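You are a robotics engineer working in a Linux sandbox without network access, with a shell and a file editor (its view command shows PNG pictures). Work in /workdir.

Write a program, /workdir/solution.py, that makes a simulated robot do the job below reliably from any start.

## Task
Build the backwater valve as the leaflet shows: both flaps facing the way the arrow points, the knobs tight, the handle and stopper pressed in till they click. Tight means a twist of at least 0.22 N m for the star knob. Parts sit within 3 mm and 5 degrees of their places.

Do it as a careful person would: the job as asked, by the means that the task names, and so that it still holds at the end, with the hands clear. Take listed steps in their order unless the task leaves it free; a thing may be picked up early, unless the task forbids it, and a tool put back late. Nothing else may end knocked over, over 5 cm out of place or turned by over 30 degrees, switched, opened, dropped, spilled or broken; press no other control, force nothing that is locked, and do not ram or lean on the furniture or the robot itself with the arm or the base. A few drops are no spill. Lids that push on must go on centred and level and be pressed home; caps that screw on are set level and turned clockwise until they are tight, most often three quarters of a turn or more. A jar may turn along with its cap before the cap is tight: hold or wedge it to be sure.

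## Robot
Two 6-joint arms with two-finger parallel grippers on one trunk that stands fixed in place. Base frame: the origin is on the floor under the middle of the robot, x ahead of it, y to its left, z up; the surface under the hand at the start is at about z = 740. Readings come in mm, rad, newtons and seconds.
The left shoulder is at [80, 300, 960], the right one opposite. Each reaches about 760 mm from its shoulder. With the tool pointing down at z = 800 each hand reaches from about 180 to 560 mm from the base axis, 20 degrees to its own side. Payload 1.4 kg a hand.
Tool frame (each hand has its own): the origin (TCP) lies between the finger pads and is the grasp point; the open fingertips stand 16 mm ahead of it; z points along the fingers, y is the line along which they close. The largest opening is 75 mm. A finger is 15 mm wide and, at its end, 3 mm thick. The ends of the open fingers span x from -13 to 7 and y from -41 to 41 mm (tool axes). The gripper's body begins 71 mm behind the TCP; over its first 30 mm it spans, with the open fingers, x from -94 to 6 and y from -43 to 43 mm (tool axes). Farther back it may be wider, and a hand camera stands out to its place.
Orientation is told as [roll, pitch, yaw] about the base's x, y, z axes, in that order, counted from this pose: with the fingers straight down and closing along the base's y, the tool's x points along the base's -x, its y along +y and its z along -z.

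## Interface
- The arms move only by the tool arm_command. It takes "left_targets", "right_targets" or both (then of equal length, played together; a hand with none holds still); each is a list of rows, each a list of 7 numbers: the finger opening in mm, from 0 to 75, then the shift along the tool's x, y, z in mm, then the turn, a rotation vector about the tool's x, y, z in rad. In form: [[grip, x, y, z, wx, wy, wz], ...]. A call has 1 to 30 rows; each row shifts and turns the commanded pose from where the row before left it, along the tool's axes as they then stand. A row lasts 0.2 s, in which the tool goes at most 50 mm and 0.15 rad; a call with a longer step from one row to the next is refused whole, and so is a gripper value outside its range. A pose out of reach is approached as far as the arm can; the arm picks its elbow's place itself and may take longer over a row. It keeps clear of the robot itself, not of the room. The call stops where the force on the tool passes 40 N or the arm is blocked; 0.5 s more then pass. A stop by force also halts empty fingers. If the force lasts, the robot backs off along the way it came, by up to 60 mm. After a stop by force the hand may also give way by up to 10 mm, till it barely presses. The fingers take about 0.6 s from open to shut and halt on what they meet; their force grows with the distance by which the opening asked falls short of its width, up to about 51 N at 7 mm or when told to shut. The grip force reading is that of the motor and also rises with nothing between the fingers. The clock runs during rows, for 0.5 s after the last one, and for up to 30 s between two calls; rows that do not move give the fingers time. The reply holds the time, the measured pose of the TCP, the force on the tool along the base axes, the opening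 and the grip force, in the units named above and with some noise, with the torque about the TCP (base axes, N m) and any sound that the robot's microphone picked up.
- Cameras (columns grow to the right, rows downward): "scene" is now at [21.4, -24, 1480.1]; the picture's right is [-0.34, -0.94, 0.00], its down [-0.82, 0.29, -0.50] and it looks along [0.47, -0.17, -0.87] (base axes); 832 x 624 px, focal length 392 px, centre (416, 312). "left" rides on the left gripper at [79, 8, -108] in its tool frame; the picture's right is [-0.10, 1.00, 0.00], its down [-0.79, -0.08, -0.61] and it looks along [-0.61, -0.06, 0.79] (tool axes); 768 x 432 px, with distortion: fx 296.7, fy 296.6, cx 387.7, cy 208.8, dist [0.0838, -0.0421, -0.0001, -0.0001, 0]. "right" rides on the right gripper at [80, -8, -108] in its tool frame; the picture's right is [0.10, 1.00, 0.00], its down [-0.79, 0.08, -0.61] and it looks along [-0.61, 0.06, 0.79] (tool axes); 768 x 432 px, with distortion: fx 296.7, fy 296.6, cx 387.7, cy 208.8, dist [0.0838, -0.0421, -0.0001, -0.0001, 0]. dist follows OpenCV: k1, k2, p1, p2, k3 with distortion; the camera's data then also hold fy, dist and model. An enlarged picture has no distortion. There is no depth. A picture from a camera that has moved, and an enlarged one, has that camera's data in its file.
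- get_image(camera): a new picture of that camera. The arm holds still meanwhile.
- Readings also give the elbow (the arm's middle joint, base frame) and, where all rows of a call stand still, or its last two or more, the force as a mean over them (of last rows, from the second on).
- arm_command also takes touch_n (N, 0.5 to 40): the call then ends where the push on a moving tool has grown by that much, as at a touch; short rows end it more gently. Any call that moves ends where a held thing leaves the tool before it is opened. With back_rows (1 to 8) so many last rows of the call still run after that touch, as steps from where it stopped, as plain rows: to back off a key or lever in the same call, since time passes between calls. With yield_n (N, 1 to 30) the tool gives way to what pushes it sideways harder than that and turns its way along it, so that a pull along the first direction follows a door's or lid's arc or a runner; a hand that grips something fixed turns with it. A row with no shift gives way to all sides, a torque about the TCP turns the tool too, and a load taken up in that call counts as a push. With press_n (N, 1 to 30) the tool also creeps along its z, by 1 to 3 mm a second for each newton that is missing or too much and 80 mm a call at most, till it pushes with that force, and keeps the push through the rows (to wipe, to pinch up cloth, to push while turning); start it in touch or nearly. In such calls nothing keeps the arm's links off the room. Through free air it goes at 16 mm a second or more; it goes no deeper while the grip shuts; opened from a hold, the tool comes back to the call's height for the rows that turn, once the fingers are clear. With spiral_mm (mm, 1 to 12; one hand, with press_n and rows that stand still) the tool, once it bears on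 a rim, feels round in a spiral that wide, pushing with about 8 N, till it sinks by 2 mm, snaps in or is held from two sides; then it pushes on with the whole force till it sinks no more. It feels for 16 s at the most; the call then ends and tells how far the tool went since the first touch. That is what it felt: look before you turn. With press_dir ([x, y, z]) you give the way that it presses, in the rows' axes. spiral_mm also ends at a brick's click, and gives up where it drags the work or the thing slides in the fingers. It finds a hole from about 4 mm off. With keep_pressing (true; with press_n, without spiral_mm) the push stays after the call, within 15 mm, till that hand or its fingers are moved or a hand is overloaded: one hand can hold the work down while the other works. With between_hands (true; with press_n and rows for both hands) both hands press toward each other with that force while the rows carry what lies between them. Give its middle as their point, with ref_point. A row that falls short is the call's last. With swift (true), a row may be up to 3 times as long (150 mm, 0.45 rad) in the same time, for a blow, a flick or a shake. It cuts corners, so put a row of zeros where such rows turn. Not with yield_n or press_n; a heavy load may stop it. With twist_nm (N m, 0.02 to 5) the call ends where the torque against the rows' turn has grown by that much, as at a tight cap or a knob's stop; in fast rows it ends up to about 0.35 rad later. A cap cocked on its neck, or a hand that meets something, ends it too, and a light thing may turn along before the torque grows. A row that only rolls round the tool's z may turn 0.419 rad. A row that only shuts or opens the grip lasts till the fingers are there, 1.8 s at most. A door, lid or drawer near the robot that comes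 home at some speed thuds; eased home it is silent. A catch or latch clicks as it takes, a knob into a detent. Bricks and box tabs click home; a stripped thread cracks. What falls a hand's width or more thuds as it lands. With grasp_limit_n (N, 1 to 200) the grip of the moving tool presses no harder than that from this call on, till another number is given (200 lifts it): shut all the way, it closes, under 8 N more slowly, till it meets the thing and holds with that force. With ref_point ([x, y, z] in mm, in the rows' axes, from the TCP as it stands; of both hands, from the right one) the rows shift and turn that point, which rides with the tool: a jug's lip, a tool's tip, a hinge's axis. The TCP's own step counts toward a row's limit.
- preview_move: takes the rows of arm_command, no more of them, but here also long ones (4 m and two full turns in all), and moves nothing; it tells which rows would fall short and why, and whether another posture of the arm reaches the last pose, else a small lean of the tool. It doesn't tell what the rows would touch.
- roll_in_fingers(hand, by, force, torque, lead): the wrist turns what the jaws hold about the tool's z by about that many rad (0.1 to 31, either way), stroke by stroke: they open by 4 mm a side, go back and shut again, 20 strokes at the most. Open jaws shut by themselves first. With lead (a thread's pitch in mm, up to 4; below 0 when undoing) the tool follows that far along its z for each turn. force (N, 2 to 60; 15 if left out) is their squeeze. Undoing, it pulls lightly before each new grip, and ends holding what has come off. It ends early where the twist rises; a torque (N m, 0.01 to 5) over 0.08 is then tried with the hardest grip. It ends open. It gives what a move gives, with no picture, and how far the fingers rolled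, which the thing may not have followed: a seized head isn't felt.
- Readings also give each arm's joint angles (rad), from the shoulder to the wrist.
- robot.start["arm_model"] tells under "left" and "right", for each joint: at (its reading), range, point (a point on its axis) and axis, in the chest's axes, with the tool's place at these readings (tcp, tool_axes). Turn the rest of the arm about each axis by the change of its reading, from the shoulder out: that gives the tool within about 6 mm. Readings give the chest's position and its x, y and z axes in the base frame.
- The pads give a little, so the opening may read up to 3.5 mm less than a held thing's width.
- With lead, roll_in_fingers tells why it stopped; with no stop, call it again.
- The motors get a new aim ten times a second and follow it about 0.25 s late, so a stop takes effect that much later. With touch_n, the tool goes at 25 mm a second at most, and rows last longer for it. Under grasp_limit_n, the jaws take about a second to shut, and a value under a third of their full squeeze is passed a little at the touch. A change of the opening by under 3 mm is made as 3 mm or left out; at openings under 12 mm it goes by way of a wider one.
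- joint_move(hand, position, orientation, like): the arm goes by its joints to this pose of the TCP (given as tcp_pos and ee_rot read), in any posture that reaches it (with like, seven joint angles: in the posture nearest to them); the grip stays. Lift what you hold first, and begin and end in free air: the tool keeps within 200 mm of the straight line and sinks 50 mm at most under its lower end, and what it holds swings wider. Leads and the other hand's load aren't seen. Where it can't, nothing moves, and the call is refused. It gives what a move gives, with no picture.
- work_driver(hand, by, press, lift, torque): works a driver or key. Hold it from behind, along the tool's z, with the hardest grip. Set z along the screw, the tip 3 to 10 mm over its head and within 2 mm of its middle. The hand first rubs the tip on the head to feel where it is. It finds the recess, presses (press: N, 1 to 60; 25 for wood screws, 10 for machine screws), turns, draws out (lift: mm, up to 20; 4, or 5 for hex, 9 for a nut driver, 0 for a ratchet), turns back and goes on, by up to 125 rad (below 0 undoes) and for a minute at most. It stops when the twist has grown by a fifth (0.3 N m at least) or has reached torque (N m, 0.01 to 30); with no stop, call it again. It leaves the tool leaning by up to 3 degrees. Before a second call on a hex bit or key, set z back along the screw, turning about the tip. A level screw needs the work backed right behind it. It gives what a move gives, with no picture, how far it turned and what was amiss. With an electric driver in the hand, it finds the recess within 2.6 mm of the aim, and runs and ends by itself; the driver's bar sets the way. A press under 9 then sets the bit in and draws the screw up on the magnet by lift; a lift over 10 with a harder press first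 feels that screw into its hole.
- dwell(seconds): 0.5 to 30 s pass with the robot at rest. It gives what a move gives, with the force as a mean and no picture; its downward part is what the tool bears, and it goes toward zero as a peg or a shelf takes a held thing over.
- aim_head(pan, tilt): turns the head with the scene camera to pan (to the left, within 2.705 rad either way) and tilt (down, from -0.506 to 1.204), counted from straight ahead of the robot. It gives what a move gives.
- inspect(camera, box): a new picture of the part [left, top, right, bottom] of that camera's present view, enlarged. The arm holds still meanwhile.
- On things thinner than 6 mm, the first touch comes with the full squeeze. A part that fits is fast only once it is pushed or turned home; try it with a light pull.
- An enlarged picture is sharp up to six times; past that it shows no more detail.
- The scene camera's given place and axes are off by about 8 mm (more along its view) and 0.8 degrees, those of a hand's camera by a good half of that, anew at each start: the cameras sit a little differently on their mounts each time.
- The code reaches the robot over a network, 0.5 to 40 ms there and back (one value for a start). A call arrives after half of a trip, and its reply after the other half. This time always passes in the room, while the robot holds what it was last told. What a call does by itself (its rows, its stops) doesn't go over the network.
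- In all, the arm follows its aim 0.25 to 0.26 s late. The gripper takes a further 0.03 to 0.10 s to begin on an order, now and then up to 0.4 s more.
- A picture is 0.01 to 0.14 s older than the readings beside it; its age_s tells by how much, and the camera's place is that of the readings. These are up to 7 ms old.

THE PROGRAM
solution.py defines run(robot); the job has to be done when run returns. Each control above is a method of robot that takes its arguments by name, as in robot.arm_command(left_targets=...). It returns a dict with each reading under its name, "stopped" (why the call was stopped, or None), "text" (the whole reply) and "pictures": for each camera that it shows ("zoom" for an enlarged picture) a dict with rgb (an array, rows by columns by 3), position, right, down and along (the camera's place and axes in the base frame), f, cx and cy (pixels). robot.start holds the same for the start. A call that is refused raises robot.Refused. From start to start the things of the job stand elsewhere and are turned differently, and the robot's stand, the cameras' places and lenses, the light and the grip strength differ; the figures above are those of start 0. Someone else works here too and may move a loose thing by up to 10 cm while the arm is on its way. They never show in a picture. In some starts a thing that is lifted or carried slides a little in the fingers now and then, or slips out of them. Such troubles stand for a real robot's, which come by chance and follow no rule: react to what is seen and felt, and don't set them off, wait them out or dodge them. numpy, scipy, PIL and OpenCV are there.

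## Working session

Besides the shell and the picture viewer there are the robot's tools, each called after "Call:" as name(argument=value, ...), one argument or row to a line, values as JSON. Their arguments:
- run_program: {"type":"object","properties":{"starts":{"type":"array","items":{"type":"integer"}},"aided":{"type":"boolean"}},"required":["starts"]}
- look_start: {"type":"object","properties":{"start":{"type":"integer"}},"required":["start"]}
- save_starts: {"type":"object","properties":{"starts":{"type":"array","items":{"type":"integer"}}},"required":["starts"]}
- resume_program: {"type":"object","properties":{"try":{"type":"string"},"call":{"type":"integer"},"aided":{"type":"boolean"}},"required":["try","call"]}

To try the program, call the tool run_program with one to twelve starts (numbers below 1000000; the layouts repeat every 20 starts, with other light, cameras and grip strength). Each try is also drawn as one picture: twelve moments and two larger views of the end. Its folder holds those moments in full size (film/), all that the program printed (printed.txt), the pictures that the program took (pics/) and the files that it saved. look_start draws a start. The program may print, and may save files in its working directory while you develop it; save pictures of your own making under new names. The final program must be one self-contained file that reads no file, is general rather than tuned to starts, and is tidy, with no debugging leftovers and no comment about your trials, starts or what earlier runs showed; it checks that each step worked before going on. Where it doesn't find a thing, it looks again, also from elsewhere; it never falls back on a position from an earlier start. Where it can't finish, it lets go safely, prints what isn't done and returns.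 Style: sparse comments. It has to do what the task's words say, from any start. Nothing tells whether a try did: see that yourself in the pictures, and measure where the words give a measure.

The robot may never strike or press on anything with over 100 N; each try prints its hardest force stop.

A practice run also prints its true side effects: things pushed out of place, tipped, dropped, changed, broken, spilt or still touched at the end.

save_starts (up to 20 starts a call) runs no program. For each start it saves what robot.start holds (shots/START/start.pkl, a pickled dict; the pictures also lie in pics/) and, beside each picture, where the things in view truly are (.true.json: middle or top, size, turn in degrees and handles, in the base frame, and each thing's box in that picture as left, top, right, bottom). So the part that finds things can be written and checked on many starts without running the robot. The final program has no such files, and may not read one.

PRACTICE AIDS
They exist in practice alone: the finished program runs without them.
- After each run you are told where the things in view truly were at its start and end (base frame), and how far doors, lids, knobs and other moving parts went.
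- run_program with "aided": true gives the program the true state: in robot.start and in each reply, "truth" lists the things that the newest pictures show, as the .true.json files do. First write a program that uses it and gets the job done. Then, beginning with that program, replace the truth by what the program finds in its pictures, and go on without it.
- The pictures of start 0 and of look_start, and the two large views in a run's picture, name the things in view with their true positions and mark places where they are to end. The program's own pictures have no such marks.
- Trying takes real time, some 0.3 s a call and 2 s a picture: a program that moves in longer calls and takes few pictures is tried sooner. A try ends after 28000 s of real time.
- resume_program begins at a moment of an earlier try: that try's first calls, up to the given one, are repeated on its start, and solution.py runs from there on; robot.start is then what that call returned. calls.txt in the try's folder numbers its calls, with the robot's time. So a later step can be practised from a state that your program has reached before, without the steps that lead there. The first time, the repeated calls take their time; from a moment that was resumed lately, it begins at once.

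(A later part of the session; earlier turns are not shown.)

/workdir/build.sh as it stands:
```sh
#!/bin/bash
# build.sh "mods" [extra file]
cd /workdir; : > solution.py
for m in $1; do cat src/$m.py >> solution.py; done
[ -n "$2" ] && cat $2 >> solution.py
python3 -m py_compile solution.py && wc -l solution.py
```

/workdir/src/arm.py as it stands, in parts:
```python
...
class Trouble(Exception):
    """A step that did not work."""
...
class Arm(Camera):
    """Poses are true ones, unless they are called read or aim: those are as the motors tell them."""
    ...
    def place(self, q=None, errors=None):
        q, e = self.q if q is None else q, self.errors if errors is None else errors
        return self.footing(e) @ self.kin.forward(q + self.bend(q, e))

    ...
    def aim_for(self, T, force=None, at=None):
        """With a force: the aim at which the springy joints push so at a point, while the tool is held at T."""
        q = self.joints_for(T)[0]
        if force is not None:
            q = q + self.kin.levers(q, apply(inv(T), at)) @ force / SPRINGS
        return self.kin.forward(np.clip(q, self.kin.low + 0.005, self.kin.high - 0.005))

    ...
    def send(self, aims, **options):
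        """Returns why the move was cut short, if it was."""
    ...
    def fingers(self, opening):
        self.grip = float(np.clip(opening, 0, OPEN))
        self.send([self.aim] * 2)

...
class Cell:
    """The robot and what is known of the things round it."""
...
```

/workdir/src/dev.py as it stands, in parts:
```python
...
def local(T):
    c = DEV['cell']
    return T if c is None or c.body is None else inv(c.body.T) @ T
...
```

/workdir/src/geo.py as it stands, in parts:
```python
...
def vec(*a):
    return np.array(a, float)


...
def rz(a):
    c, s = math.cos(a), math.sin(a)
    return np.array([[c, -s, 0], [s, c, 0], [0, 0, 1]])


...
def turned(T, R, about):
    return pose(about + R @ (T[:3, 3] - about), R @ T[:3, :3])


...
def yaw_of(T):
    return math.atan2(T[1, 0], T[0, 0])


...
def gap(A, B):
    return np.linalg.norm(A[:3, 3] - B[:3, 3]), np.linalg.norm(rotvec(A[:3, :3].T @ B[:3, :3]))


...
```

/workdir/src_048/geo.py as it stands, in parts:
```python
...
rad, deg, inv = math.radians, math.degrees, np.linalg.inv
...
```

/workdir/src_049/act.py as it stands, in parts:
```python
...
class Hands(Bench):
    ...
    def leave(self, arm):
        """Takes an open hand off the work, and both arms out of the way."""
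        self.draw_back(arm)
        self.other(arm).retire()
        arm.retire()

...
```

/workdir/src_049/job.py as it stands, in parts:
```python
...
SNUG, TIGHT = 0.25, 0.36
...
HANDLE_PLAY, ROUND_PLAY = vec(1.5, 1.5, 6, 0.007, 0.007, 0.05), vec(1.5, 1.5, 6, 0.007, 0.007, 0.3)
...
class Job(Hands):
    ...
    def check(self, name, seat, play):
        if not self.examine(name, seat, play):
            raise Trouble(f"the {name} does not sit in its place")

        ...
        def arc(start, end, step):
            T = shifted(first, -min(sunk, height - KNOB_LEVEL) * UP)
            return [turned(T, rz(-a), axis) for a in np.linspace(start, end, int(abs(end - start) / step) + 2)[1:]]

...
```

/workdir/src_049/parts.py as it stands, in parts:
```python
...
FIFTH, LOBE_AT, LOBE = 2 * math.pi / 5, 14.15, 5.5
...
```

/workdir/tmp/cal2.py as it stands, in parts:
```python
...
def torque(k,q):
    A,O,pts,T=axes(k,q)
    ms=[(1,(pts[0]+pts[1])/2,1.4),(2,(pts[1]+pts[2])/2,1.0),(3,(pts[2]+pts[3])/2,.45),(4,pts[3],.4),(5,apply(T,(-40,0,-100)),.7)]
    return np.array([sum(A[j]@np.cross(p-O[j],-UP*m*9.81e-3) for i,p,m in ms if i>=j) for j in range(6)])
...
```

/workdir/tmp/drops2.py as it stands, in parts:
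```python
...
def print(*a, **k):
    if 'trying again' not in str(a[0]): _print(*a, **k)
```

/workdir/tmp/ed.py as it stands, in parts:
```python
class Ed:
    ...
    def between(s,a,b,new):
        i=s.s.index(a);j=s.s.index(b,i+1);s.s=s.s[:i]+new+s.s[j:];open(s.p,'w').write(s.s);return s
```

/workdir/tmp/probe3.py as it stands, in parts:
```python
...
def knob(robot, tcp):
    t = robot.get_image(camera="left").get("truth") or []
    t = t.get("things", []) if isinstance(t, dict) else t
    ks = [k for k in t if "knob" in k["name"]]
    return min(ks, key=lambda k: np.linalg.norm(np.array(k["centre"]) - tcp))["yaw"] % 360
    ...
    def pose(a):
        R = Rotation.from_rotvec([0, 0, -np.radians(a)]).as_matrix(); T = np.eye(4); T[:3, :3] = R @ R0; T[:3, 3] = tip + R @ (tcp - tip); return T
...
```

Call:
resume_program(
  try="048_start94",
  call=465,
  aided=true,
)

```text
start 94: the program ran to its end; ended at 1044 s after 78 calls; force stops 0; side effects: none; picture: runs/054_start94/film.png
truly, at the start (base frame, mm): steel flap gate middle [500.0, 593.0, 815.0], turned -167.0 degrees; black flap gate middle [569.0, 609.0, 815.0], turned -167.0 degrees; lid gasket middle [340.0, 597.0, 757.0], turned -92.0 degrees; backwater valve lid middle [484.0, -93.0, 758.0], turned -93.0 degrees; star knob middle [268.0, 375.0, 753.0], turned 85.0 degrees; star knob middle [332.0, 159.0, 753.0], turned -63.0 degrees; star knob middle [657.0, 266.0, 753.0], turned 53.0 degrees; star knob middle [289.0, 83.0, 753.0], turned 168.0 degrees; locking handle middle [298.0, -141.0, 752.0], turned -152.0 degrees; test stopper middle [230.0, -48.0, 756.0], turned 69.0 degrees; gasket rest middle [340.0, 597.0, 748.0], turned -92.0 degrees; lever block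 middle [315.0, 10.0, 757.0], turned -90.0 degrees; gate rack middle [539.0, 602.0, 762.0], turned 13.0 degrees; backwater valve leaflet middle [770.0, -83.0, 873.0], turned -108.0 degrees
truly, at the end (base frame, mm): lid gasket middle [470.0, 260.0, 891.0], turned -90.0 degrees; backwater valve lid middle [471.0, 261.0, 911.0], turned -90.0 degrees; star knob middle [268.0, 375.0, 753.0], turned 85.0 degrees; star knob middle [332.0, 159.0, 753.0], turned -63.0 degrees; star knob middle [546.0, 358.0, 914.0], turned 128.0 degrees; star knob middle [289.0, 83.0, 753.0], turned 168.0 degrees; locking handle middle [298.0, -141.0, 752.0], turned -152.0 degrees; test stopper middle [230.0, -48.0, 756.0], turned 69.0 degrees; gate rack middle [537.0, 601.0, 762.0], turned 13.0 degrees; gasket rest middle [340.0, 597.0, 748.0], turned -92.0 degrees; lever block middle [315.0, 10.0, 757.0], turned -90.0 degrees; backwater valve leaflet middle [770.0, -83.0, 873.0], turned -108.0 degrees
deg/row 0.5 0.15: -9 rest 0.09 | 0.22: -6 rest -0.03 | 0.3: -2 rest 0.13 | 0.36: 5 rest -0.04 | 0.45: 8 rest 0.12
deg/row 1.2 0.22: -8 rest 0.00 | 0.36: 3 rest 0.10 | 0.5: 4 rest -0.05
deg/row 2.9 0.22: -8 rest -0.20 | 0.36: -1 rest -0.05 | 0.5: 6 rest -0.06 | 0.65: 10 rest -0.07
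to 0 knob -1.0 twist over time [0.27 0.18 0.31 0.17]
to 10 knob 10.0 twist over time [0.16 0.24 0.22 0.25]
to 20 knob 20.0 twist over time [0.36 0.94 0.27 0.23]
to 30 knob 29.0 twist over time [0.53 0.41 0.35 0.27]
```

```bash
cd /workdir; cp solution.py tmp/probe3.py; cp final_049.py solution.py; md5sum solution.py
```

```text
f6c01776cf706d0da14186bb08a04a65  solution.py
```

```bash
cd /workdir; python3 - <<'EOF'
exec(open('/workdir/tmp/ed.py').read())
a=Ed('arm')
a('self.force = vec(*reply[h + "_contact_force"])','''self.force, self.torque = vec(*reply[h + "_contact_force"]), vec(*reply[h + "_ft_torque"])

    def twist_about(self, point):
        """The twist (N m) on the hand about the upright through this point."""
        return self.torque[2] + np.cross(self.place()[:3, 3] - point, self.force)[2] / 1000''')
e=Ed('job')
e("SNUG, TIGHT = 0.25, 0.36\n","SNUG, FIRM, TIGHT = 0.25, 0.36, 0.3  # N m: where the turning hand stops, first and second, and what a knob has to hold at rest\nNUDGE = 0.08  # rad\n")
e('''    def screw(self, arm, stud, height, stroke):
''','''    def tighten(self, arm, knob, arc, at, stroke):
        """Nudges a knob that is down on until it twice holds enough twist, beyond what the open hand's friction shows."""
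        opening, axis, ahead = arm.grip, knob.T[:3, 3], min(at + 0.25, stroke + NUDGE)

        def turn(start, end, **options):
            aims = [arm.aim_for(T) for T in arc(start, end, 0.05)]
            if arm.send(aims + aims[-1:] * 2, **options):
                raise Trouble(f"the {arm.name} hand is blocked at the {knob.name}")
            return arm.twist_about(axis)

        friction, twists = max(turn(at, ahead, twist_nm=FIRM), 0), [0.0]
        turn(ahead, at)
        while min(twists[-2:]) < TIGHT and len(twists) <= 10:
            if at + NUDGE / 2 > stroke:
                arm.fingers(opening)
                turn(at, at - FIFTH / 2)
                at -= FIFTH / 2
            if arm.grip:
                arm.fingers(0)
            twists.append(turn(at, at + NUDGE) - friction)
            at, knob.T = at + NUDGE, turned(knob.T, rz(-NUDGE), axis)
        arm.fingers(opening)
        if min(twists[-2:]) < TIGHT:
            raise Trouble(f"the {knob.name} does not hold its twist")
        return min(twists[-2:])

    def screw(self, arm, stud, height, stroke):
''')
e('"""Turns the held knob down stroke by stroke until it is tight, and opens the hand."""','"""Turns the held knob down stroke by stroke until it is tight, and opens the hand; returns the twist that it holds."""')
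e("twist_nm=TIGHT if firm else SNUG","twist_nm=FIRM if firm else SNUG")
e.between("                if arm.send([arm.aim_for(T) for T in arc(reached, min(","            done, firm = (reached, 2)","                return self.tighten(arm, knob, arc, reached, stroke)\n")
e('''        self.screw(arm, stud, height, gap(poses[-9], poses[-1])[1])
        self.leave(arm)
        self.check(name, pose(seat[:3, 3], knob.T[:3, :3]), ROUND_PLAY)
''','''        twist = self.screw(arm, stud, height, gap(poses[-9], poses[-1])[1])
        self.leave(arm)
        self.check(name, pose(seat[:3, 3], knob.T[:3, :3]), ROUND_PLAY)
        print(f"The {name} holds {twist:.2f} N m.")
''')
d=Ed('dev')
d("_call = Cell.call\n","""_twist = Arm.twist_about
def dev_twist(self, p):
    t = _twist(self, p); log(f'TWIST {t:.2f} open {self.opening} yaw {deg(yaw_of(local(self.place()))):.1f} F {self.force.round(0)} Tq {self.torque}'); return t
Arm.twist_about = dev_twist
_call = Cell.call
""")
EOF
grep -n "TIGHT\|FIRM\|NUDGE" src/*.py | cut -c1-150; sed -n '/def screw/,/def fit_knob/p' src/job.py; ./b.sh
```

```text
src/job.py:9:SNUG, FIRM, TIGHT = 0.25, 0.36, 0.3  # N m: where the turning hand stops, first and second, and what a knob has to hold at rest
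src/job.py:10:NUDGE = 0.08  # rad
src/job.py:236:        opening, axis, ahead = arm.grip, knob.T[:3, 3], min(at + 0.25, stroke + NUDGE)
src/job.py:244:        friction, twists = max(turn(at, ahead, twist_nm=FIRM), 0), [0.0]
src/job.py:246:        while min(twists[-2:]) < TIGHT and len(twists) <= 10:
src/job.py:247:            if at + NUDGE / 2 > stroke:
src/job.py:253:            twists.append(turn(at, at + NUDGE) - friction)
src/job.py:254:            at, knob.T = at + NUDGE, turned(knob.T, rz(-NUDGE), axis)
src/job.py:256:        if min(twists[-2:]) < TIGHT:
src/job.py:275:            stop = arm.send(aims + aims[-1:], twist_nm=FIRM if firm else SNUG)
    def screw(self, arm, stud, height, stroke):
        """Turns the held knob down stroke by stroke until it is tight, and opens the hand; returns the twist that it holds."""
        knob, width, across = arm.held, arm.hold.width, inv(arm.grasp)[:3, 1]
        T = self.at(*stud, height, yaw_of(inv(self.body.T) @ knob.T)) @ inv(arm.grasp)
        askew = (math.atan2(across[1], across[0]) + 0.1) % (FIFTH / 2) - 0.1
        axis, sunk, firm = self.at(*stud, height)[:3, 3], 0.0, 0
        back, lean = self.fit_strokes(arm, shifted(T, (KNOB_LEVEL - height) * UP), self.at(*stud, KNOB_LEVEL)[:3, 3], stroke)
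        first, done = turned(T, rz(back), axis), back + self.start_thread(arm, T, axis)

        def arc(start, end, step):
            T = shifted(first, -min(sunk, height - KNOB_LEVEL) * UP)
            return [turned(T, rz(-a), axis) for a in np.linspace(start, end, int(abs(end - start) / step) + 2)[1:]]

        for _ in range(round(20 * math.pi / stroke)):
            aims = [arm.aim_for(T) for T in arc(done, stroke, 0.05 if firm else 0.14)]
            stop = arm.send(aims + aims[-1:], twist_nm=FIRM if firm else SNUG)
            reached = -rotvec(arm.place() @ inv(first))[2]
            sunk += PITCH * (reached - done) / (2 * math.pi)
            knob.T = self.at(*stud, max(height - sunk, KNOB_LEVEL), yaw_of(inv(self.body.T) @ arm.place() @ arm.grasp))
            if stop and "torque" not in stop:
                raise Trouble(f"the {arm.name} arm was stopped at the {knob.name}: {stop}")
            arm.fingers(width + kind_of(KNOB).spare)
            if stop and firm:
                if height == THREAD_START and sunk < height - KNOB_LEVEL - 0.6:
                    raise Trouble(f"the {knob.name} sticks before it is down")
                return self.tighten(arm, knob, arc, reached, stroke)
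            done, firm = (reached, 2) if stop else (askew, max(firm - 1, 0))
            if not stop:
                first = leaned(first, lean, axis)
                poses = arc(stroke, done, 0.14)
                arm.send([arm.aim_for(T) for T in poses + poses[-1:]])
                arm.settle(poses[-1], 2.0, tries=1)
                arm.grasp, askew, lean = inv(poses[-1]) @ knob.T, 0.0, 0.0
            arm.fingers(0)
            if abs(arm.opening - width) > 4:
                del self.things[knob.name]
                raise Trouble(f"the {knob.name} is no longer on its stud")
        raise Trouble(f"the {knob.name} does not get tight")

    def fit_knob(self, name, stud):
3136 solution.py
```

Call:
run_program(
  starts=[97,99,100,107,113,115],
)

```text
start 97: the program ran to its end; ended at 2514 s after 1329 calls; force stops 0; side effects: none; picture: runs/055_start97/film.png
truly, at the start (base frame, mm): steel flap gate middle [612.0, 216.0, 815.0], turned 177.0 degrees; black flap gate middle [682.0, 213.0, 815.0], turned 177.0 degrees; lid gasket middle [424.0, 290.0, 757.0], turned -96.0 degrees; backwater valve lid middle [604.0, -325.0, 758.0], turned -83.0 degrees; star knob middle [422.0, 112.0, 753.0], turned 124.0 degrees; star knob middle [375.0, -68.0, 753.0], turned -79.0 degrees; star knob middle [328.0, -209.0, 753.0], turned 175.0 degrees; star knob middle [400.0, 22.0, 753.0], turned -96.0 degrees; locking handle middle [434.0, -401.0, 752.0], turned 77.0 degrees; test stopper middle [447.0, -489.0, 756.0], turned 97.0 degrees; lever block middle [415.0, -290.0, 757.0], turned -90.0 degrees; gasket rest middle [424.0, 290.0, 748.0], turned -96.0 degrees; gate rack middle [652.0, 214.0, 762.0], turned -3.0 degrees
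truly, at the end (base frame, mm): steel flap gate middle [570.0, 2.0, 823.0], turned -90.0 degrees; black flap gate middle [570.0, -67.0, 823.0], turned -90.0 degrees; lid gasket middle [569.0, -41.0, 891.0], turned -90.0 degrees; backwater valve lid middle [571.0, -40.0, 911.0], turned -90.0 degrees; star knob middle [646.0, 56.0, 914.0], turned -152.0 degrees; star knob middle [494.0, 56.0, 914.0], turned -25.0 degrees; star knob middle [494.0, -138.0, 914.0], turned -63.0 degrees; star knob middle [648.0, -138.0, 914.0], turned -23.0 degrees; locking handle middle [571.0, -98.0, 912.0], turned 89.0 degrees; test stopper middle [571.0, 24.0, 917.0], turned 117.0 degrees
the black gate was not gripped; trying again
the lid slipped out of the fingers; trying again
The knob 1 holds 0.32 N m.
The knob 2 holds 0.43 N m.
The knob 3 holds 0.35 N m.
the knob 4 slipped out of the fingers; trying again
The knob 4 holds 0.35 N m.
the handle slipped out of the fingers; trying again
the stopper slipped out of the fingers; trying again
The valve is built.
calls 1329 pics 222 real 3034 rss 305

start 99: the program ran to its end; ended at 2090 s after 1107 calls; force stops 0; side effects: none; picture: runs/055_start99/film.png
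truly, at the start (base frame, mm): steel flap gate middle [682.0, 276.0, 815.0], turned 155.0 degrees; black flap gate middle [746.0, 247.0, 815.0], turned 155.0 degrees; lid gasket middle [469.0, 318.0, 757.0], turned -89.0 degrees; backwater valve lid middle [496.0, -432.0, 758.0], turned -77.0 degrees; star knob middle [413.0, -34.0, 753.0], turned 49.0 degrees; star knob middle [447.0, 50.0, 753.0], turned 8.0 degrees; star knob middle [341.0, -113.0, 753.0], turned 90.0 degrees; star knob middle [400.0, 120.0, 753.0], turned 165.0 degrees; locking handle middle [573.0, -216.0, 752.0], turned -59.0 degrees; test stopper middle [432.0, -147.0, 756.0], turned -31.0 degrees; lever block middle [415.0, -240.0, 757.0], turned -90.0 degrees; gasket rest middle [469.0, 318.0, 748.0], turned -89.0 degrees; gate rack middle [718.0, 259.0, 762.0], turned -25.0 degrees
truly, at the end (base frame, mm): black flap gate middle [570.0, -17.0, 823.0], turned -90.0 degrees; lid gasket middle [570.0, 9.0, 891.0], turned -90.0 degrees; backwater valve lid middle [571.0, 10.0, 911.0], turned -90.0 degrees; star knob middle [647.0, -86.0, 914.0], turned 91.0 degrees; star knob middle [648.0, 108.0, 914.0], turned 29.0 degrees; star knob middle [492.0, -87.0, 914.0], turned -172.0 degrees; star knob middle [493.0, 106.0, 914.0], turned -110.0 degrees; locking handle middle [571.0, -48.0, 912.0], turned 89.0 degrees; test stopper middle [571.0, 74.0, 917.0], turned -12.0 degrees
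The knob 1 holds 0.35 N m.
The knob 2 holds 0.38 N m.
The knob 3 holds 0.37 N m.
The knob 4 holds 0.43 N m.
The valve is built.
calls 1107 pics 192 real 2607 rss 309

start 100: the program ran to its end; ended at 2562 s after 1307 calls; force stops 0; side effects: none; picture: runs/055_start100/film.png
truly, at the start (base frame, mm): steel flap gate middle [507.0, 26.0, 815.0], turned 149.0 degrees; black flap gate middle [567.0, -10.0, 815.0], turned 149.0 degrees; lid gasket middle [316.0, -26.0, 757.0], turned -89.0 degrees; backwater valve lid middle [491.0, -680.0, 758.0], turned -89.0 degrees; star knob middle [324.0, -227.0, 753.0], turned 170.0 degrees; star knob middle [346.0, -496.0, 753.0], turned -99.0 degrees; star knob middle [633.0, -273.0, 753.0], turned 78.0 degrees; star knob middle [340.0, -401.0, 753.0], turned -122.0 degrees; locking handle middle [270.0, -476.0, 752.0], turned -80.0 degrees; gasket rest middle [316.0, -26.0, 748.0], turned -89.0 degrees; lever block middle [315.0, -590.0, 757.0], turned -90.0 degrees; gate rack middle [541.0, 6.0, 762.0], turned -31.0 degrees
truly, at the end (base frame, mm): steel flap gate middle [471.0, -298.0, 823.0], turned -90.0 degrees; black flap gate middle [470.0, -368.0, 823.0], turned -90.0 degrees; lid gasket middle [469.0, -341.0, 891.0], turned -90.0 degrees; backwater valve lid middle [469.0, -341.0, 911.0], turned -90.0 degrees; star knob middle [392.0, -437.0, 914.0], turned -162.0 degrees; star knob middle [547.0, -436.0, 914.0], turned 81.0 degrees; star knob middle [546.0, -242.0, 914.0], turned 143.0 degrees; star knob middle [394.0, -244.0, 914.0], turned -69.0 degrees; locking handle middle [469.0, -399.0, 912.0], turned 91.0 degrees; test stopper middle [470.0, -277.0, 917.0],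 turned -48.0 degrees; lever block middle [315.0, -590.0, 757.0], turned -90.0 degrees
the knob 1 was not gripped; trying again
the knob 1 is not where it should be; trying again
no way found to bring the knob 1 to its place; trying again
The knob 1 holds 0.30 N m.
the knob 2 slipped out of the fingers; trying again
The knob 2 holds 0.36 N m.
The knob 3 holds 0.49 N m.
The knob 4 holds 0.37 N m.
the handle does not go in; trying again
the handle slipped out of the fingers; trying again
The valve is built.
calls 1307 pics 263 real 3232 rss 527

start 107: the program ran to its end; ended at 2002 s after 1033 calls; force stops 0; side effects: none; picture: runs/055_start107/film.png
truly, at the start (base frame, mm): steel flap gate middle [330.0, 685.0, 815.0], turned -103.0 degrees; black flap gate middle [346.0, 753.0, 815.0], turned -103.0 degrees; lid gasket middle [123.0, 585.0, 757.0], turned -49.0 degrees; backwater valve lid middle [632.0, 224.0, 758.0], turned -48.0 degrees; star knob middle [336.0, 258.0, 753.0], turned 180.0 degrees; star knob middle [280.0, 299.0, 753.0], turned -120.0 degrees; star knob middle [541.0, 457.0, 753.0], turned -19.0 degrees; locking handle middle [493.0, 5.0, 752.0], turned 139.0 degrees; test stopper middle [555.0, 72.0, 756.0], turned -124.0 degrees; gasket rest middle [123.0, 585.0, 748.0], turned -49.0 degrees; gate rack middle [339.0, 724.0, 762.0], turned 77.0 degrees; lever block middle [463.0, 124.0, 757.0], turned -45.0 degrees
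truly, at the end (base frame, mm): lid gasket middle [397.0, 410.0, 891.0], turned -45.0 degrees; backwater valve lid middle [397.0, 411.0, 911.0], turned -45.0 degrees; star knob middle [272.0, 425.0, 914.0], turned 161.0 degrees; star knob middle [409.0, 287.0, 914.0], turned 173.0 degrees; star knob middle [518.0, 396.0, 914.0], turned -162.0 degrees; star knob middle [381.0, 534.0, 914.0], turned 128.0 degrees; locking handle middle [438.0, 370.0, 912.0], turned 135.0 degrees; test stopper middle [351.0, 456.0, 917.0], turned -81.0 degrees; gasket rest middle [123.0, 585.0, 748.0], turned -49.0 degrees; gate rack middle [339.0, 724.0, 762.0], turned 77.0 degrees
the steel gate slipped out of the fingers; trying again
The knob 1 holds 0.35 N m.
The knob 2 holds 0.33 N m.
The knob 3 holds 0.30 N m.
The knob 4 holds 0.33 N m.
The valve is built.
calls 1033 pics 184 real 2401 rss 301

start 113: the program ran to its end; ended at 2074 s after 1076 calls; force stops 0; side effects: none; picture: runs/055_start113/film.png
truly, at the start (base frame, mm): steel flap gate middle [223.0, 718.0, 815.0], turned -123.0 degrees; black flap gate middle [261.0, 777.0, 815.0], turned -123.0 degrees; lid gasket middle [61.0, 534.0, 757.0], turned -39.0 degrees; backwater valve lid middle [593.0, 235.0, 758.0], turned -46.0 degrees; star knob middle [319.0, 292.0, 753.0], turned 9.0 degrees; star knob middle [351.0, 638.0, 753.0], turned -161.0 degrees; star knob middle [334.0, 152.0, 753.0], turned -44.0 degrees; locking handle middle [675.0, 64.0, 752.0], turned 42.0 degrees; test stopper middle [474.0, 64.0, 756.0], turned -63.0 degrees; lever block middle [428.0, 159.0, 757.0], turned -45.0 degrees; backwater valve leaflet middle [760.0, 456.0, 873.0], turned -62.0 degrees
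truly, at the end (base frame, mm): lid gasket middle [360.0, 446.0, 891.0], turned -45.0 degrees; backwater valve lid middle [361.0, 447.0, 911.0], turned -45.0 degrees; star knob middle [485.0, 431.0, 914.0], turned -32.0 degrees; star knob middle [239.0, 461.0, 914.0], turned 46.0 degrees; star knob middle [346.0, 567.0, 914.0], turned -102.0 degrees; star knob middle [376.0, 322.0, 914.0], turned -17.0 degrees; locking handle middle [402.0, 406.0, 912.0], turned 134.0 degrees; test stopper middle [316.0, 492.0, 917.0], turned 26.0 degrees; gate rack middle [245.0, 751.0, 762.0], turned 57.0 degrees
The knob 1 holds 0.34 N m.
The knob 2 holds 0.30 N m.
The knob 3 holds 0.43 N m.
The knob 4 holds 0.38 N m.
The valve is built.
calls 1076 pics 198 real 2532 rss 312

start 115: the program ran to its end; ended at 2144 s after 1118 calls; force stops 0; side effects: none; picture: runs/055_start115/film.png
truly, at the start (base frame, mm): steel flap gate middle [653.0, -296.0, 815.0], turned 144.0 degrees; black flap gate middle [709.0, -337.0, 815.0], turned 144.0 degrees; lid gasket middle [506.0, -167.0, 757.0], turned -166.0 degrees; backwater valve lid middle [133.0, -705.0, 758.0], turned -140.0 degrees; star knob middle [291.0, -312.0, 753.0], turned 1.0 degrees; star knob middle [233.0, -264.0, 753.0], turned 58.0 degrees; star knob middle [203.0, -335.0, 753.0], turned 76.0 degrees; locking handle middle [352.0, -625.0, 752.0], turned 61.0 degrees; test stopper middle [-28.0, -609.0, 756.0], turned -125.0 degrees; lever block middle [88.0, -499.0, 757.0], turned -135.0 degrees; backwater valve leaflet middle [381.0, -843.0, 873.0], turned -143.0 degrees
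truly, at the end (base frame, mm): steel flap gate middle [405.0, -402.0, 823.0], turned -135.0 degrees; black flap gate middle [355.0, -450.0, 823.0], turned -135.0 degrees; lid gasket middle [375.0, -431.0, 891.0], turned -135.0 degrees; backwater valve lid middle [375.0, -431.0, 911.0], turned -135.0 degrees; star knob middle [497.0, -418.0, 914.0], turned -153.0 degrees; star knob middle [362.0, -554.0, 914.0], turned 32.0 degrees; star knob middle [251.0, -444.0, 914.0], turned 111.0 degrees; star knob middle [389.0, -310.0, 914.0], turned -73.0 degrees; locking handle middle [334.0, -472.0, 912.0], turned 45.0 degrees; test stopper middle [420.0, -386.0, 917.0], turned -3.0 degrees
The knob 1 holds 0.34 N m.
The knob 2 holds 0.36 N m.
The knob 3 holds 0.42 N m.
The knob 4 holds 0.33 N m.
the handle stands askew; trying again
The valve is built.
calls 1118 pics 214 real 2673 rss 296
```

```bash
cd /workdir; for r in runs/055_*; do echo $r; awk '/=== STEP knob/{printf "\n  "} /TWIST/{for(i=1;i<=NF;i++) if($i=="TWIST") printf "%s(%s,%d) ", $(i+1),$(i+3),$(i+5)} /TROUBLE in screw/{printf "[%s] ", $0}' $r/log.txt; echo; done
```

```text
runs/055_start100

  0.06(53.6,-111) -0.01(53.6,-98) 0.36(36.7,-100) 0.41(36.5,-104) 
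  -0.00(54.2,-105) -0.06(54.2,-91) 0.36(36.0,-93) 0.50(36.0,-98) 
  -0.03(53.4,-110) -0.00(53.4,-96) 0.50(36.3,-98) 0.49(36.3,-103) 
  0.00(53.4,-58) 0.05(53.4,-44) 0.26(36.3,-46) 0.37(36.3,-49) 0.50(36.3,-54) 
runs/055_start107

  0.03(54.4,-101) 0.01(54.4,-87) 0.39(36.7,-89) 0.43(36.7,-93) 
  0.04(55.1,-177) -0.03(55.1,-163) 0.36(36.4,-165) 0.46(36.4,-169) 
  0.03(54.4,167) -0.02(54.4,-178) 0.33(37.4,178) 0.43(37.4,174) 
  0.04(54.0,158) 0.01(54.0,172) 0.37(36.4,170) 0.49(36.4,166) 
runs/055_start113

  0.01(53.4,-160) -0.00(53.4,-147) 0.35(36.5,-148) 0.45(36.5,-152) 
  0.08(53.8,-120) 0.03(53.8,-111) 0.38(36.5,-114) -0.02(54.6,-80) 0.44(36.5,-82) 
  0.05(53.3,-112) -0.01(53.3,-98) 0.48(36.2,-101) 0.56(36.2,-105) 
  -0.00(54.2,-179) -0.01(54.2,-165) 0.38(36.2,-166) 0.52(36.2,-170) 
runs/055_start115

  -0.02(53.3,-123) 0.02(53.3,-110) 0.27(37.4,-111) 0.29(37.4,-116) 0.34(37.4,-120) -0.03(53.3,-87) 0.47(37.4,-88) 
  0.05(53.6,-114) 0.01(53.6,-100) 0.41(36.6,-101) 0.49(36.6,-106) 
  -0.00(53.6,-14) -0.03(53.6,0) 0.28(37.4,-3) 0.42(37.4,-6) 0.51(37.4,-10) 
  0.02(53.3,-155) -0.04(53.3,-142) 0.35(37.4,-144) 0.38(37.4,-147) 
runs/055_start97

  -0.01(54.0,-127) -0.00(54.0,-114) 0.32(36.7,-116) 0.41(36.7,-121) 
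  0.05(53.8,-68) 0.01(53.8,-53) 0.31(36.7,-56) 0.48(36.7,-60) 0.56(36.7,-64) 
  0.05(54.2,-140) 0.01(54.2,-126) 0.40(36.2,-128) 0.49(36.2,-132) 
  0.00(53.5,-108) -0.04(53.5,-94) 0.35(36.5,-96) 0.48(36.5,-101) 
runs/055_start99

  0.04(54.2,-146) -0.01(54.2,-137) 0.30(35.8,-140) 0.00(53.8,-106) 0.39(36.5,-108) 0.49(36.5,-112) 
  0.00(54.2,-96) 0.00(54.2,-82) 0.38(36.0,-84) 0.45(35.8,-88) 
  0.04(53.5,-123) 0.03(53.5,-109) 0.41(36.5,-111) 0.47(36.5,-115) 
  -0.02(53.6,-113) -0.02(53.6,-99) 0.43(36.5,-101) 0.43(36.5,-105) 
```

```bash
cd /workdir; ./build.sh "geo vis parts hand way arm sur plan act job"; python3 - <<'EOF'
import builtins,dis,types
src=open('/workdir/solution.py').read(); g={}; code=compile(src,'s','exec'); exec(code,g)
def walk(c):
    for i in dis.get_instructions(c):
        if i.opname=='LOAD_GLOBAL' and i.argval not in g and not hasattr(builtins,i.argval): print('undefined',i.argval,c.co_name)
    for k in c.co_consts:
        if isinstance(k,types.CodeType): walk(k)
walk(code); print('ok')
EOF
grep -cE "DEV|pickle|truth|open\(" solution.py; cp solution.py final_056.py; rm -rf src_056; cp -r src src_056; md5sum solution.py
```

```text
2949 solution.py
ok
0
116b688628ea371f0b6fc6b9d8db9486  solution.py
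```

Call:
run_program(
  starts=[214,215,216,217,218,219],
)

```text
start 214: the program ran to its end; ended at 2100 s after 1085 calls; force stops 0; side effects: none; picture: runs/056_start214/film.png
truly, at the start (base frame, mm): steel flap gate middle [500.0, 593.0, 815.0], turned -167.0 degrees; black flap gate middle [569.0, 609.0, 815.0], turned -167.0 degrees; lid gasket middle [340.0, 597.0, 757.0], turned -92.0 degrees; backwater valve lid middle [484.0, -93.0, 758.0], turned -93.0 degrees; star knob middle [268.0, 375.0, 753.0], turned 85.0 degrees; star knob middle [332.0, 159.0, 753.0], turned -63.0 degrees; star knob middle [657.0, 266.0, 753.0], turned 53.0 degrees; star knob middle [289.0, 83.0, 753.0], turned 168.0 degrees; locking handle middle [298.0, -141.0, 752.0], turned -152.0 degrees; test stopper middle [230.0, -48.0, 756.0], turned 69.0 degrees; gasket rest middle [340.0, 597.0, 748.0], turned -92.0 degrees; lever block middle [315.0, 10.0, 757.0], turned -90.0 degrees; gate rack middle [539.0, 602.0, 762.0], turned 13.0 degrees; backwater valve leaflet middle [770.0, -83.0, 873.0], turned -108.0 degrees
truly, at the end (base frame, mm): lid gasket middle [470.0, 260.0, 891.0], turned -90.0 degrees; backwater valve lid middle [471.0, 261.0, 911.0], turned -90.0 degrees; star knob middle [393.0, 164.0, 914.0], turned 83.0 degrees; star knob middle [547.0, 162.0, 914.0], turned -74.0 degrees; star knob middle [546.0, 358.0, 914.0], turned 143.0 degrees; star knob middle [392.0, 356.0, 914.0], turned -119.0 degrees; locking handle middle [471.0, 203.0, 912.0], turned 88.0 degrees; test stopper middle [471.0, 325.0, 917.0], turned 120.0 degrees; gasket rest middle [340.0, 597.0, 748.0], turned -92.0 degrees
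the lid is not where it should be; trying again
The knob 1 holds 0.32 N m.
The knob 2 holds 0.32 N m.
The knob 3 holds 0.34 N m.
The knob 4 holds 0.40 N m.
The valve is built.

start 215: the program ran to its end; ended at 1828 s after 905 calls; force stops 0; side effects: none; picture: runs/056_start215/film.png
truly, at the start (base frame, mm): steel flap gate middle [653.0, -296.0, 815.0], turned 144.0 degrees; black flap gate middle [709.0, -337.0, 815.0], turned 144.0 degrees; lid gasket middle [506.0, -167.0, 757.0], turned -166.0 degrees; backwater valve lid middle [133.0, -705.0, 758.0], turned -140.0 degrees; star knob middle [522.0, -492.0, 753.0], turned -118.0 degrees; star knob middle [291.0, -312.0, 753.0], turned 1.0 degrees; star knob middle [233.0, -264.0, 753.0], turned 58.0 degrees; star knob middle [203.0, -335.0, 753.0], turned 76.0 degrees; locking handle middle [352.0, -625.0, 752.0], turned 61.0 degrees; test stopper middle [-28.0, -609.0, 756.0], turned -125.0 degrees; lever block middle [88.0, -499.0, 757.0], turned -135.0 degrees; backwater valve leaflet middle [381.0, -843.0, 873.0], turned -143.0 degrees
truly, at the end (base frame, mm): steel flap gate middle [405.0, -402.0, 823.0], turned -135.0 degrees; black flap gate middle [355.0, -451.0, 823.0], turned -135.0 degrees; lid gasket middle [375.0, -430.0, 891.0], turned -135.0 degrees; backwater valve lid middle [375.0, -432.0, 911.0], turned -135.0 degrees; star knob middle [497.0, -418.0, 914.0], turned -137.0 degrees; star knob middle [362.0, -554.0, 914.0], turned 35.0 degrees; star knob middle [233.0, -264.0, 753.0], turned 58.0 degrees; star knob middle [203.0, -335.0, 753.0], turned 76.0 degrees; locking handle middle [352.0, -625.0, 752.0], turned 61.0 degrees
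The knob 1 holds 0.36 N m.
The knob 2 holds 0.31 N m.
the right hand met something; trying again
the right hand met something; trying again
the right hand met something; trying again
the right hand met something; trying again
the right hand met something; trying again
the right hand met something; trying again
the right hand met something; trying again
the right hand met something; trying again
the right hand met something; trying again
the right hand met something; trying again
the right hand met something; trying again
Stopped: the right hand met something. Not done: knob 3, knob 4, handle, stopper.

start 216: the program ran to its end; ended at 2144 s after 1118 calls; force stops 0; side effects: none; picture: runs/056_start216/film.png
truly, at the start (base frame, mm): steel flap gate middle [674.0, 309.0, 815.0], turned 160.0 degrees; black flap gate middle [740.0, 285.0, 815.0], turned 160.0 degrees; lid gasket middle [479.0, 338.0, 757.0], turned -68.0 degrees; backwater valve lid middle [574.0, -423.0, 758.0], turned 179.0 degrees; star knob middle [356.0, 9.0, 753.0], turned -99.0 degrees; star knob middle [436.0, 16.0, 753.0], turned 96.0 degrees; star knob middle [418.0, 111.0, 753.0], turned 52.0 degrees; star knob middle [339.0, -232.0, 753.0], turned 71.0 degrees; locking handle middle [418.0, -165.0, 752.0], turned 83.0 degrees; test stopper middle [495.0, -276.0, 756.0], turned -61.0 degrees; lever block middle [415.0, -240.0, 757.0], turned -90.0 degrees; gasket rest middle [479.0, 338.0, 748.0], turned -68.0 degrees; gate rack middle [712.0, 295.0, 762.0], turned -20.0 degrees
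truly, at the end (base frame, mm): steel flap gate middle [571.0, 53.0, 823.0], turned -90.0 degrees; black flap gate middle [570.0, -18.0, 823.0], turned -90.0 degrees; lid gasket middle [570.0, 10.0, 891.0], turned -90.0 degrees; backwater valve lid middle [571.0, 10.0, 911.0], turned -90.0 degrees; star knob middle [494.0, 107.0, 914.0], turned -3.0 degrees; star knob middle [646.0, 107.0, 914.0], turned 171.0 degrees; star knob middle [647.0, -86.0, 914.0], turned 100.0 degrees; star knob middle [492.0, -87.0, 914.0], turned -171.0 degrees; locking handle middle [571.0, -48.0, 912.0], turned 91.0 degrees; test stopper middle [571.0, 74.0, 917.0], turned 0.0 degrees
the steel gate was not gripped; trying again
The knob 1 holds 0.31 N m.
The knob 2 holds 0.33 N m.
The knob 3 holds 0.45 N m.
The knob 4 holds 0.32 N m.
The valve is built.

start 217: the program ran to its end; ended at 2139 s after 1183 calls; force stops 0; side effects: none; picture: runs/056_start217/film.png
truly, at the start (base frame, mm): steel flap gate middle [612.0, 216.0, 815.0], turned 177.0 degrees; black flap gate middle [682.0, 213.0, 815.0], turned 177.0 degrees; lid gasket middle [424.0, 290.0, 757.0], turned -96.0 degrees; backwater valve lid middle [604.0, -325.0, 758.0], turned -83.0 degrees; star knob middle [422.0, 112.0, 753.0], turned 124.0 degrees; star knob middle [375.0, -68.0, 753.0], turned -79.0 degrees; star knob middle [328.0, -209.0, 753.0], turned 175.0 degrees; star knob middle [400.0, 22.0, 753.0], turned -96.0 degrees; locking handle middle [434.0, -401.0, 752.0], turned 77.0 degrees; test stopper middle [447.0, -489.0, 756.0], turned 97.0 degrees; lever block middle [415.0, -290.0, 757.0], turned -90.0 degrees; gasket rest middle [424.0, 290.0, 748.0], turned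 -96.0 degrees; gate rack middle [652.0, 214.0, 762.0], turned -3.0 degrees
truly, at the end (base frame, mm): steel flap gate middle [570.0, 2.0, 823.0], turned -90.0 degrees; black flap gate middle [570.0, -67.0, 823.0], turned -90.0 degrees; lid gasket middle [570.0, -39.0, 891.0], turned -90.0 degrees; backwater valve lid middle [571.0, -40.0, 911.0], turned -90.0 degrees; star knob middle [646.0, 56.0, 914.0], turned -155.0 degrees; star knob middle [494.0, 56.0, 914.0], turned -26.0 degrees; star knob middle [494.0, -138.0, 914.0], turned -64.0 degrees; star knob middle [647.0, -138.0, 914.0], turned -86.0 degrees; locking handle middle [571.0, -98.0, 912.0], turned 90.0 degrees; test stopper middle [571.0, 24.0, 917.0], turned -159.0 degrees
The knob 1 holds 0.46 N m.
The knob 2 holds 0.34 N m.
The knob 3 holds 0.40 N m.
The knob 4 holds 0.39 N m.
The valve is built.

start 218: the program ran to its end; ended at 2600 s after 1332 calls; force stops 0; side effects: none; picture: runs/056_start218/film.png
truly, at the start (base frame, mm): steel flap gate middle [676.0, 229.0, 815.0], turned 167.0 degrees; black flap gate middle [744.0, 213.0, 815.0], turned 167.0 degrees; lid gasket middle [481.0, 235.0, 757.0], turned -72.0 degrees; backwater valve lid middle [561.0, -489.0, 758.0], turned 0.0 degrees; star knob middle [448.0, -192.0, 753.0], turned -115.0 degrees; star knob middle [520.0, -305.0, 753.0], turned -174.0 degrees; star knob middle [370.0, -437.0, 753.0], turned -135.0 degrees; locking handle middle [370.0, -65.0, 752.0], turned 121.0 degrees; test stopper middle [400.0, -510.0, 756.0], turned -165.0 degrees; lever block middle [415.0, -340.0, 757.0], turned -90.0 degrees; gasket rest middle [481.0, 235.0, 748.0], turned -72.0 degrees; gate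 rack middle [715.0, 220.0, 762.0], turned -13.0 degrees
truly, at the end (base frame, mm): steel flap gate middle [570.0, -48.0, 823.0], turned -90.0 degrees; black flap gate middle [570.0, -118.0, 823.0], turned -90.0 degrees; lid gasket middle [570.0, -90.0, 891.0], turned -90.0 degrees; backwater valve lid middle [571.0, -89.0, 911.0], turned -90.0 degrees; star knob middle [494.0, 6.0, 914.0], turned -59.0 degrees; star knob middle [646.0, 6.0, 914.0], turned -111.0 degrees; star knob middle [646.0, -187.0, 914.0], turned -171.0 degrees; star knob middle [494.0, -187.0, 914.0], turned 10.0 degrees; locking handle middle [571.0, -147.0, 912.0], turned -91.0 degrees; test stopper middle [571.0, -25.0, 917.0], turned -69.0 degrees
The knob 1 holds 0.36 N m.
The knob 2 holds 0.32 N m.
The knob 3 holds 0.31 N m.
The knob 4 holds 0.37 N m.
The valve is built.

start 219: the program ran to its end; ended at 2929 s after 1360 calls; force stops 0; side effects: bw plug on the floor; picture: runs/056_start219/film.png
truly, at the start (base frame, mm): steel flap gate middle [682.0, 276.0, 815.0], turned 155.0 degrees; black flap gate middle [746.0, 247.0, 815.0], turned 155.0 degrees; lid gasket middle [469.0, 318.0, 757.0], turned -89.0 degrees; backwater valve lid middle [496.0, -432.0, 758.0], turned -77.0 degrees; star knob middle [413.0, -34.0, 753.0], turned 49.0 degrees; star knob middle [447.0, 50.0, 753.0], turned 8.0 degrees; star knob middle [341.0, -113.0, 753.0], turned 90.0 degrees; star knob middle [400.0, 120.0, 753.0], turned 165.0 degrees; locking handle middle [573.0, -216.0, 752.0], turned -59.0 degrees; test stopper middle [432.0, -147.0, 756.0], turned -31.0 degrees; lever block middle [415.0, -240.0, 757.0], turned -90.0 degrees; gasket rest middle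 [469.0, 318.0, 748.0], turned -89.0 degrees; gate rack middle [718.0, 259.0, 762.0], turned -25.0 degrees
truly, at the end (base frame, mm): lid gasket middle [570.0, 9.0, 891.0], turned -90.0 degrees; backwater valve lid middle [571.0, 11.0, 911.0], turned -90.0 degrees; star knob middle [647.0, -86.0, 914.0], turned 91.0 degrees; star knob middle [648.0, 107.0, 914.0], turned 6.0 degrees; star knob middle [492.0, -87.0, 914.0], turned -172.0 degrees; star knob middle [492.0, 106.0, 914.0], turned -151.0 degrees; locking handle middle [571.0, -47.0, 912.0], turned 90.0 degrees
the black gate slipped out of the fingers; trying again
The knob 1 holds 0.40 N m.
The knob 2 holds 0.39 N m.
The knob 3 holds 0.44 N m.
The knob 4 holds 0.37 N m.
the handle slipped out of the fingers; trying again
the stopper slipped out of the fingers; trying again
the stopper was not found; trying again
the stopper was not found; trying again
the stopper was not found; trying again
the stopper was not found; trying again
the stopper was not found; trying again
the stopper was not found; trying again
the stopper was not found; trying again
the stopper was not found; trying again
the stopper was not found; trying again
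the stopper was not found; trying again
Stopped: the stopper was not found. Not done: stopper.
```

View /workdir/runs/056_start215/film.png

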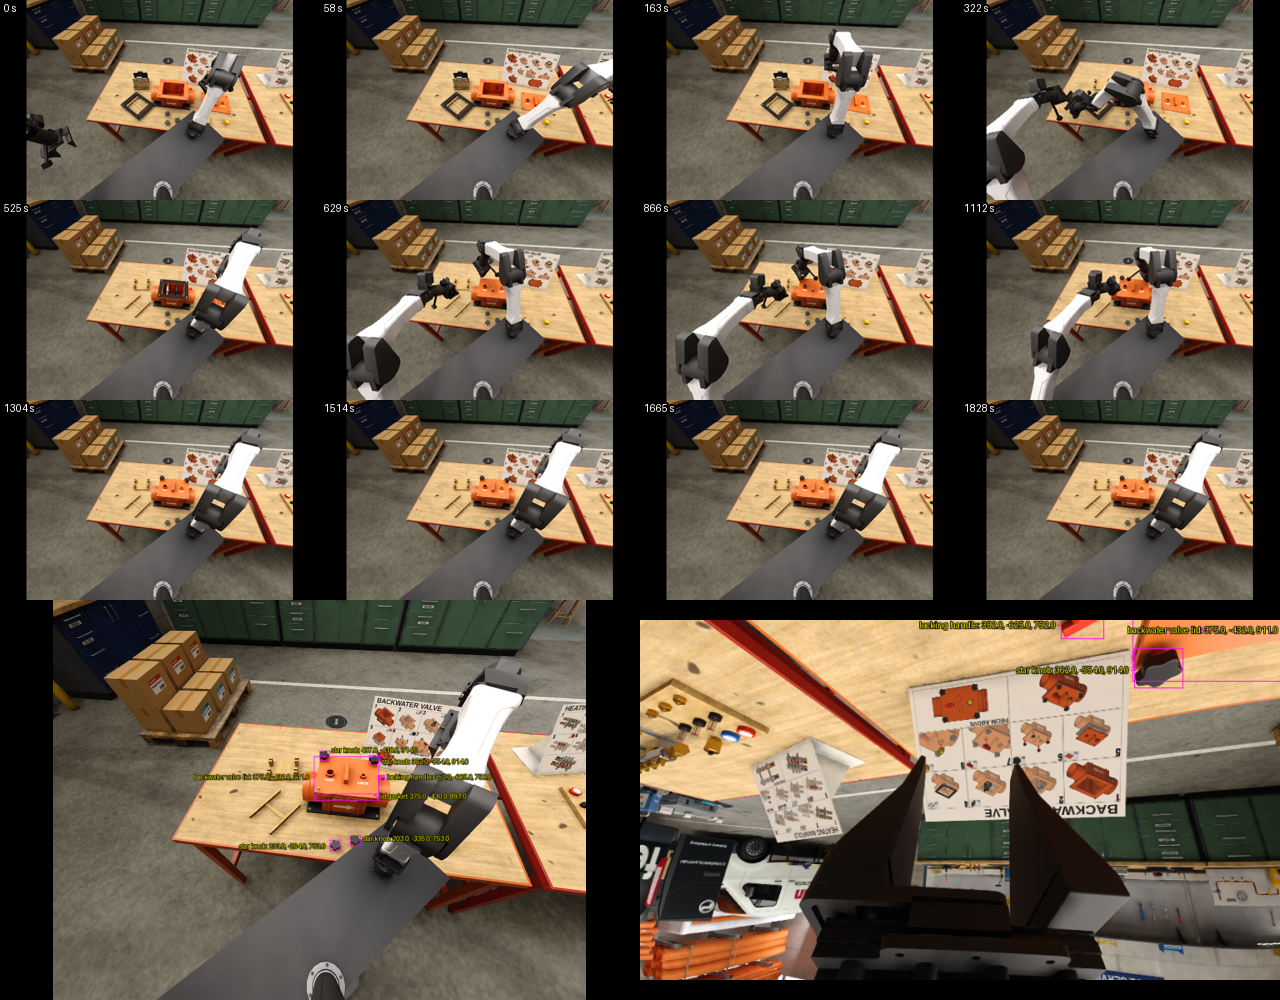

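```bash
cd /workdir; cat src/act.py | sed -n '/---- taking and laying/,/def free_spots\|def set_down/p' | head -150; tail -42 runs/056_start215/calls.txt | awk '{printf "%s %s %s | ", $1,$2,$4}'; echo; ls runs/056_start215/pics | grep png | sort -n | tail -24 | tr '\n' ' '
```

```text
    # ---- taking and laying

    def reach_to(self, arm, T, speed):
        start = arm.place()
        stop = arm.glide(T, speed, touch_n=14)
        if gap(arm.place(), T)[0] > 3.5 if stop else arm.settle(T, 1.2) > 6:
            arm.aim = arm.read
            arm.glide(start)
            raise Trouble(f"the {arm.name} hand met something")

    def clasp(self, arm, thing, grip):
        arm.fingers(0)
        if not (arm.opening > 8 if grip.cost == ANYHOW else -4.5 < arm.opening - grip.width < 3):
            arm.fingers(grip.opening)
            raise Trouble(f"the {thing.name} was not gripped")
        arm.held, arm.hold, arm.askew, thing.view = thing, grip._replace(width=arm.opening + 0.5), False, None
        arm.grasp = arm.taken = between_pads(arm, inv(arm.place()) @ thing.T)

    def unhand(self, arm, spare=None):
        thing, arm.held = arm.held, None
        arm.fingers(arm.hold.width + (spare or kind_of(thing.shape).spare))

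    def draw_back(self, arm):
        arm.aim = arm.read
        arm.glide(shifted(arm.place(), 50 * arm.way_out(arm.place(), self.obstacles())[0]))

    def grab(self, thing, arm, grip):
        """Closes the hand on a thing where it is; tells whether it was still near enough to the plan for that."""
        planned = thing.T
        thing.missed.append((arm, grip))
        self.other(arm).retire()
        arm.fingers(grip.opening)
        way, _ = arm.way_out(planned @ grip.T, self.obstacles(), grip.opening)
        arm.travel(shifted(planned @ grip.T, BACK_OFF * way))
        for by in (25, 0):
            self.pinpoint(arm, thing)
            T = thing.T
            moved = gap(planned @ grip.T, T @ grip.T)[0] > 12
            if moved or arm.joints_for(T @ grip.T)[1] < 0:
                thing.missed *= not moved
                return False
            grazing = apply(T @ grip.T, arm.shape().cloud)[:, 2].min() < TABLE + 2.5
            self.reach_to(arm, shifted(T @ grip.T, by * way - 2.5 * grazing * UP), 60 if by else 25)
        self.clasp(arm, thing, grip)
        thing.missed.clear()
        return True

    def take(self, thing, arm, grip):
        if self.grab(thing, arm, grip):
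            thing.home = thing.T if thing.home is None else thing.home
            way, _ = arm.way_out(arm.place(), self.obstacles())
            T = shifted(arm.place(), lift_off(arm, thing, arm.place(), way, self.obstacles())[0])
            for _ in range(8):
                if arm.glide(T, 50):
                    raise Trouble(f"the {thing.name} does not come free")
                if thing.play is ON_BENCH or self.resting_gap(apply(thing.T, thing.shape.cloud)) > 12 or arm.room_at(shifted(T, 20 * UP), []) < 0:
                    break
                T = shifted(T, 20 * UP)
            arm.settle(T, 4, tries=2)
            self.regard(arm)

    def lay(self, arm, P):
        thing = arm.held
        arm.travel(shifted(P, kind_of(thing.shape).lift * UP) @ inv(arm.grasp))
        self.regard(arm)
        arm.glide(shifted(P, 8 * UP) @ inv(arm.grasp), 40, touch_n=14)
        arm.glide(shifted(P, -3 * UP) @ inv(arm.grasp), 12, touch_n=6)
        self.unhand(arm)
        thing.T, thing.play = P, ON_BENCH
        self.draw_back(arm)
        self.pinpoint(arm, thing)

    def free_spots(self, arm):
864 1722.3 inspect | 865 1734.4 arm_command | 866 1742.1 arm_command | 867 1745.5 arm_command | 868 1745.5 inspect | 869 1747.7 arm_command | 870 1747.7 inspect | 871 1749.2 arm_command | 872 1750.0 arm_command | 873 1750.7 arm_command | 874 1751.4 arm_command | 875 1752.1 arm_command | 876 1753.0 arm_command | 877 1754.6 arm_command | 878 1756.1 arm_command | 879 1757.7 arm_command | 880 1759.2 arm_command | 881 1766.7 arm_command | 882 1768.4 arm_command | 883 1768.4 get_image | 884 1769.0 inspect | 885 1774.5 inspect | 886 1779.2 inspect | 887 1792.0 arm_command | 888 1799.8 arm_command | 889 1803.7 arm_command | 890 1803.7 inspect | 891 1805.9 arm_command | 892 1806.8 arm_command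 | 893 1806.9 inspect | 894 1808.2 arm_command | 895 1808.9 arm_command | 896 1809.6 arm_command | 897 1810.3 arm_command | 898 1811.1 arm_command | 899 1812.0 arm_command | 900 1813.5 arm_command | 901 1815.1 arm_command | 902 1816.6 arm_command | 903 1818.2 arm_command | 904 1825.4 arm_command | 905 1827.9 arm_command | 
851_zoom.png 855_zoom.png 858_zoom.png 871_scene.png 872_zoom.png 873_zoom.png 877_zoom.png 880_zoom.png 893_scene.png 894_zoom.png 895_zoom.png 899_zoom.png 902_zoom.png 915_scene.png 916_zoom.png 917_zoom.png 921_zoom.png 923_zoom.png 936_scene.png 937_zoom.png 938_zoom.png 939_zoom.png 943_zoom.png 946_zoom.png 
```

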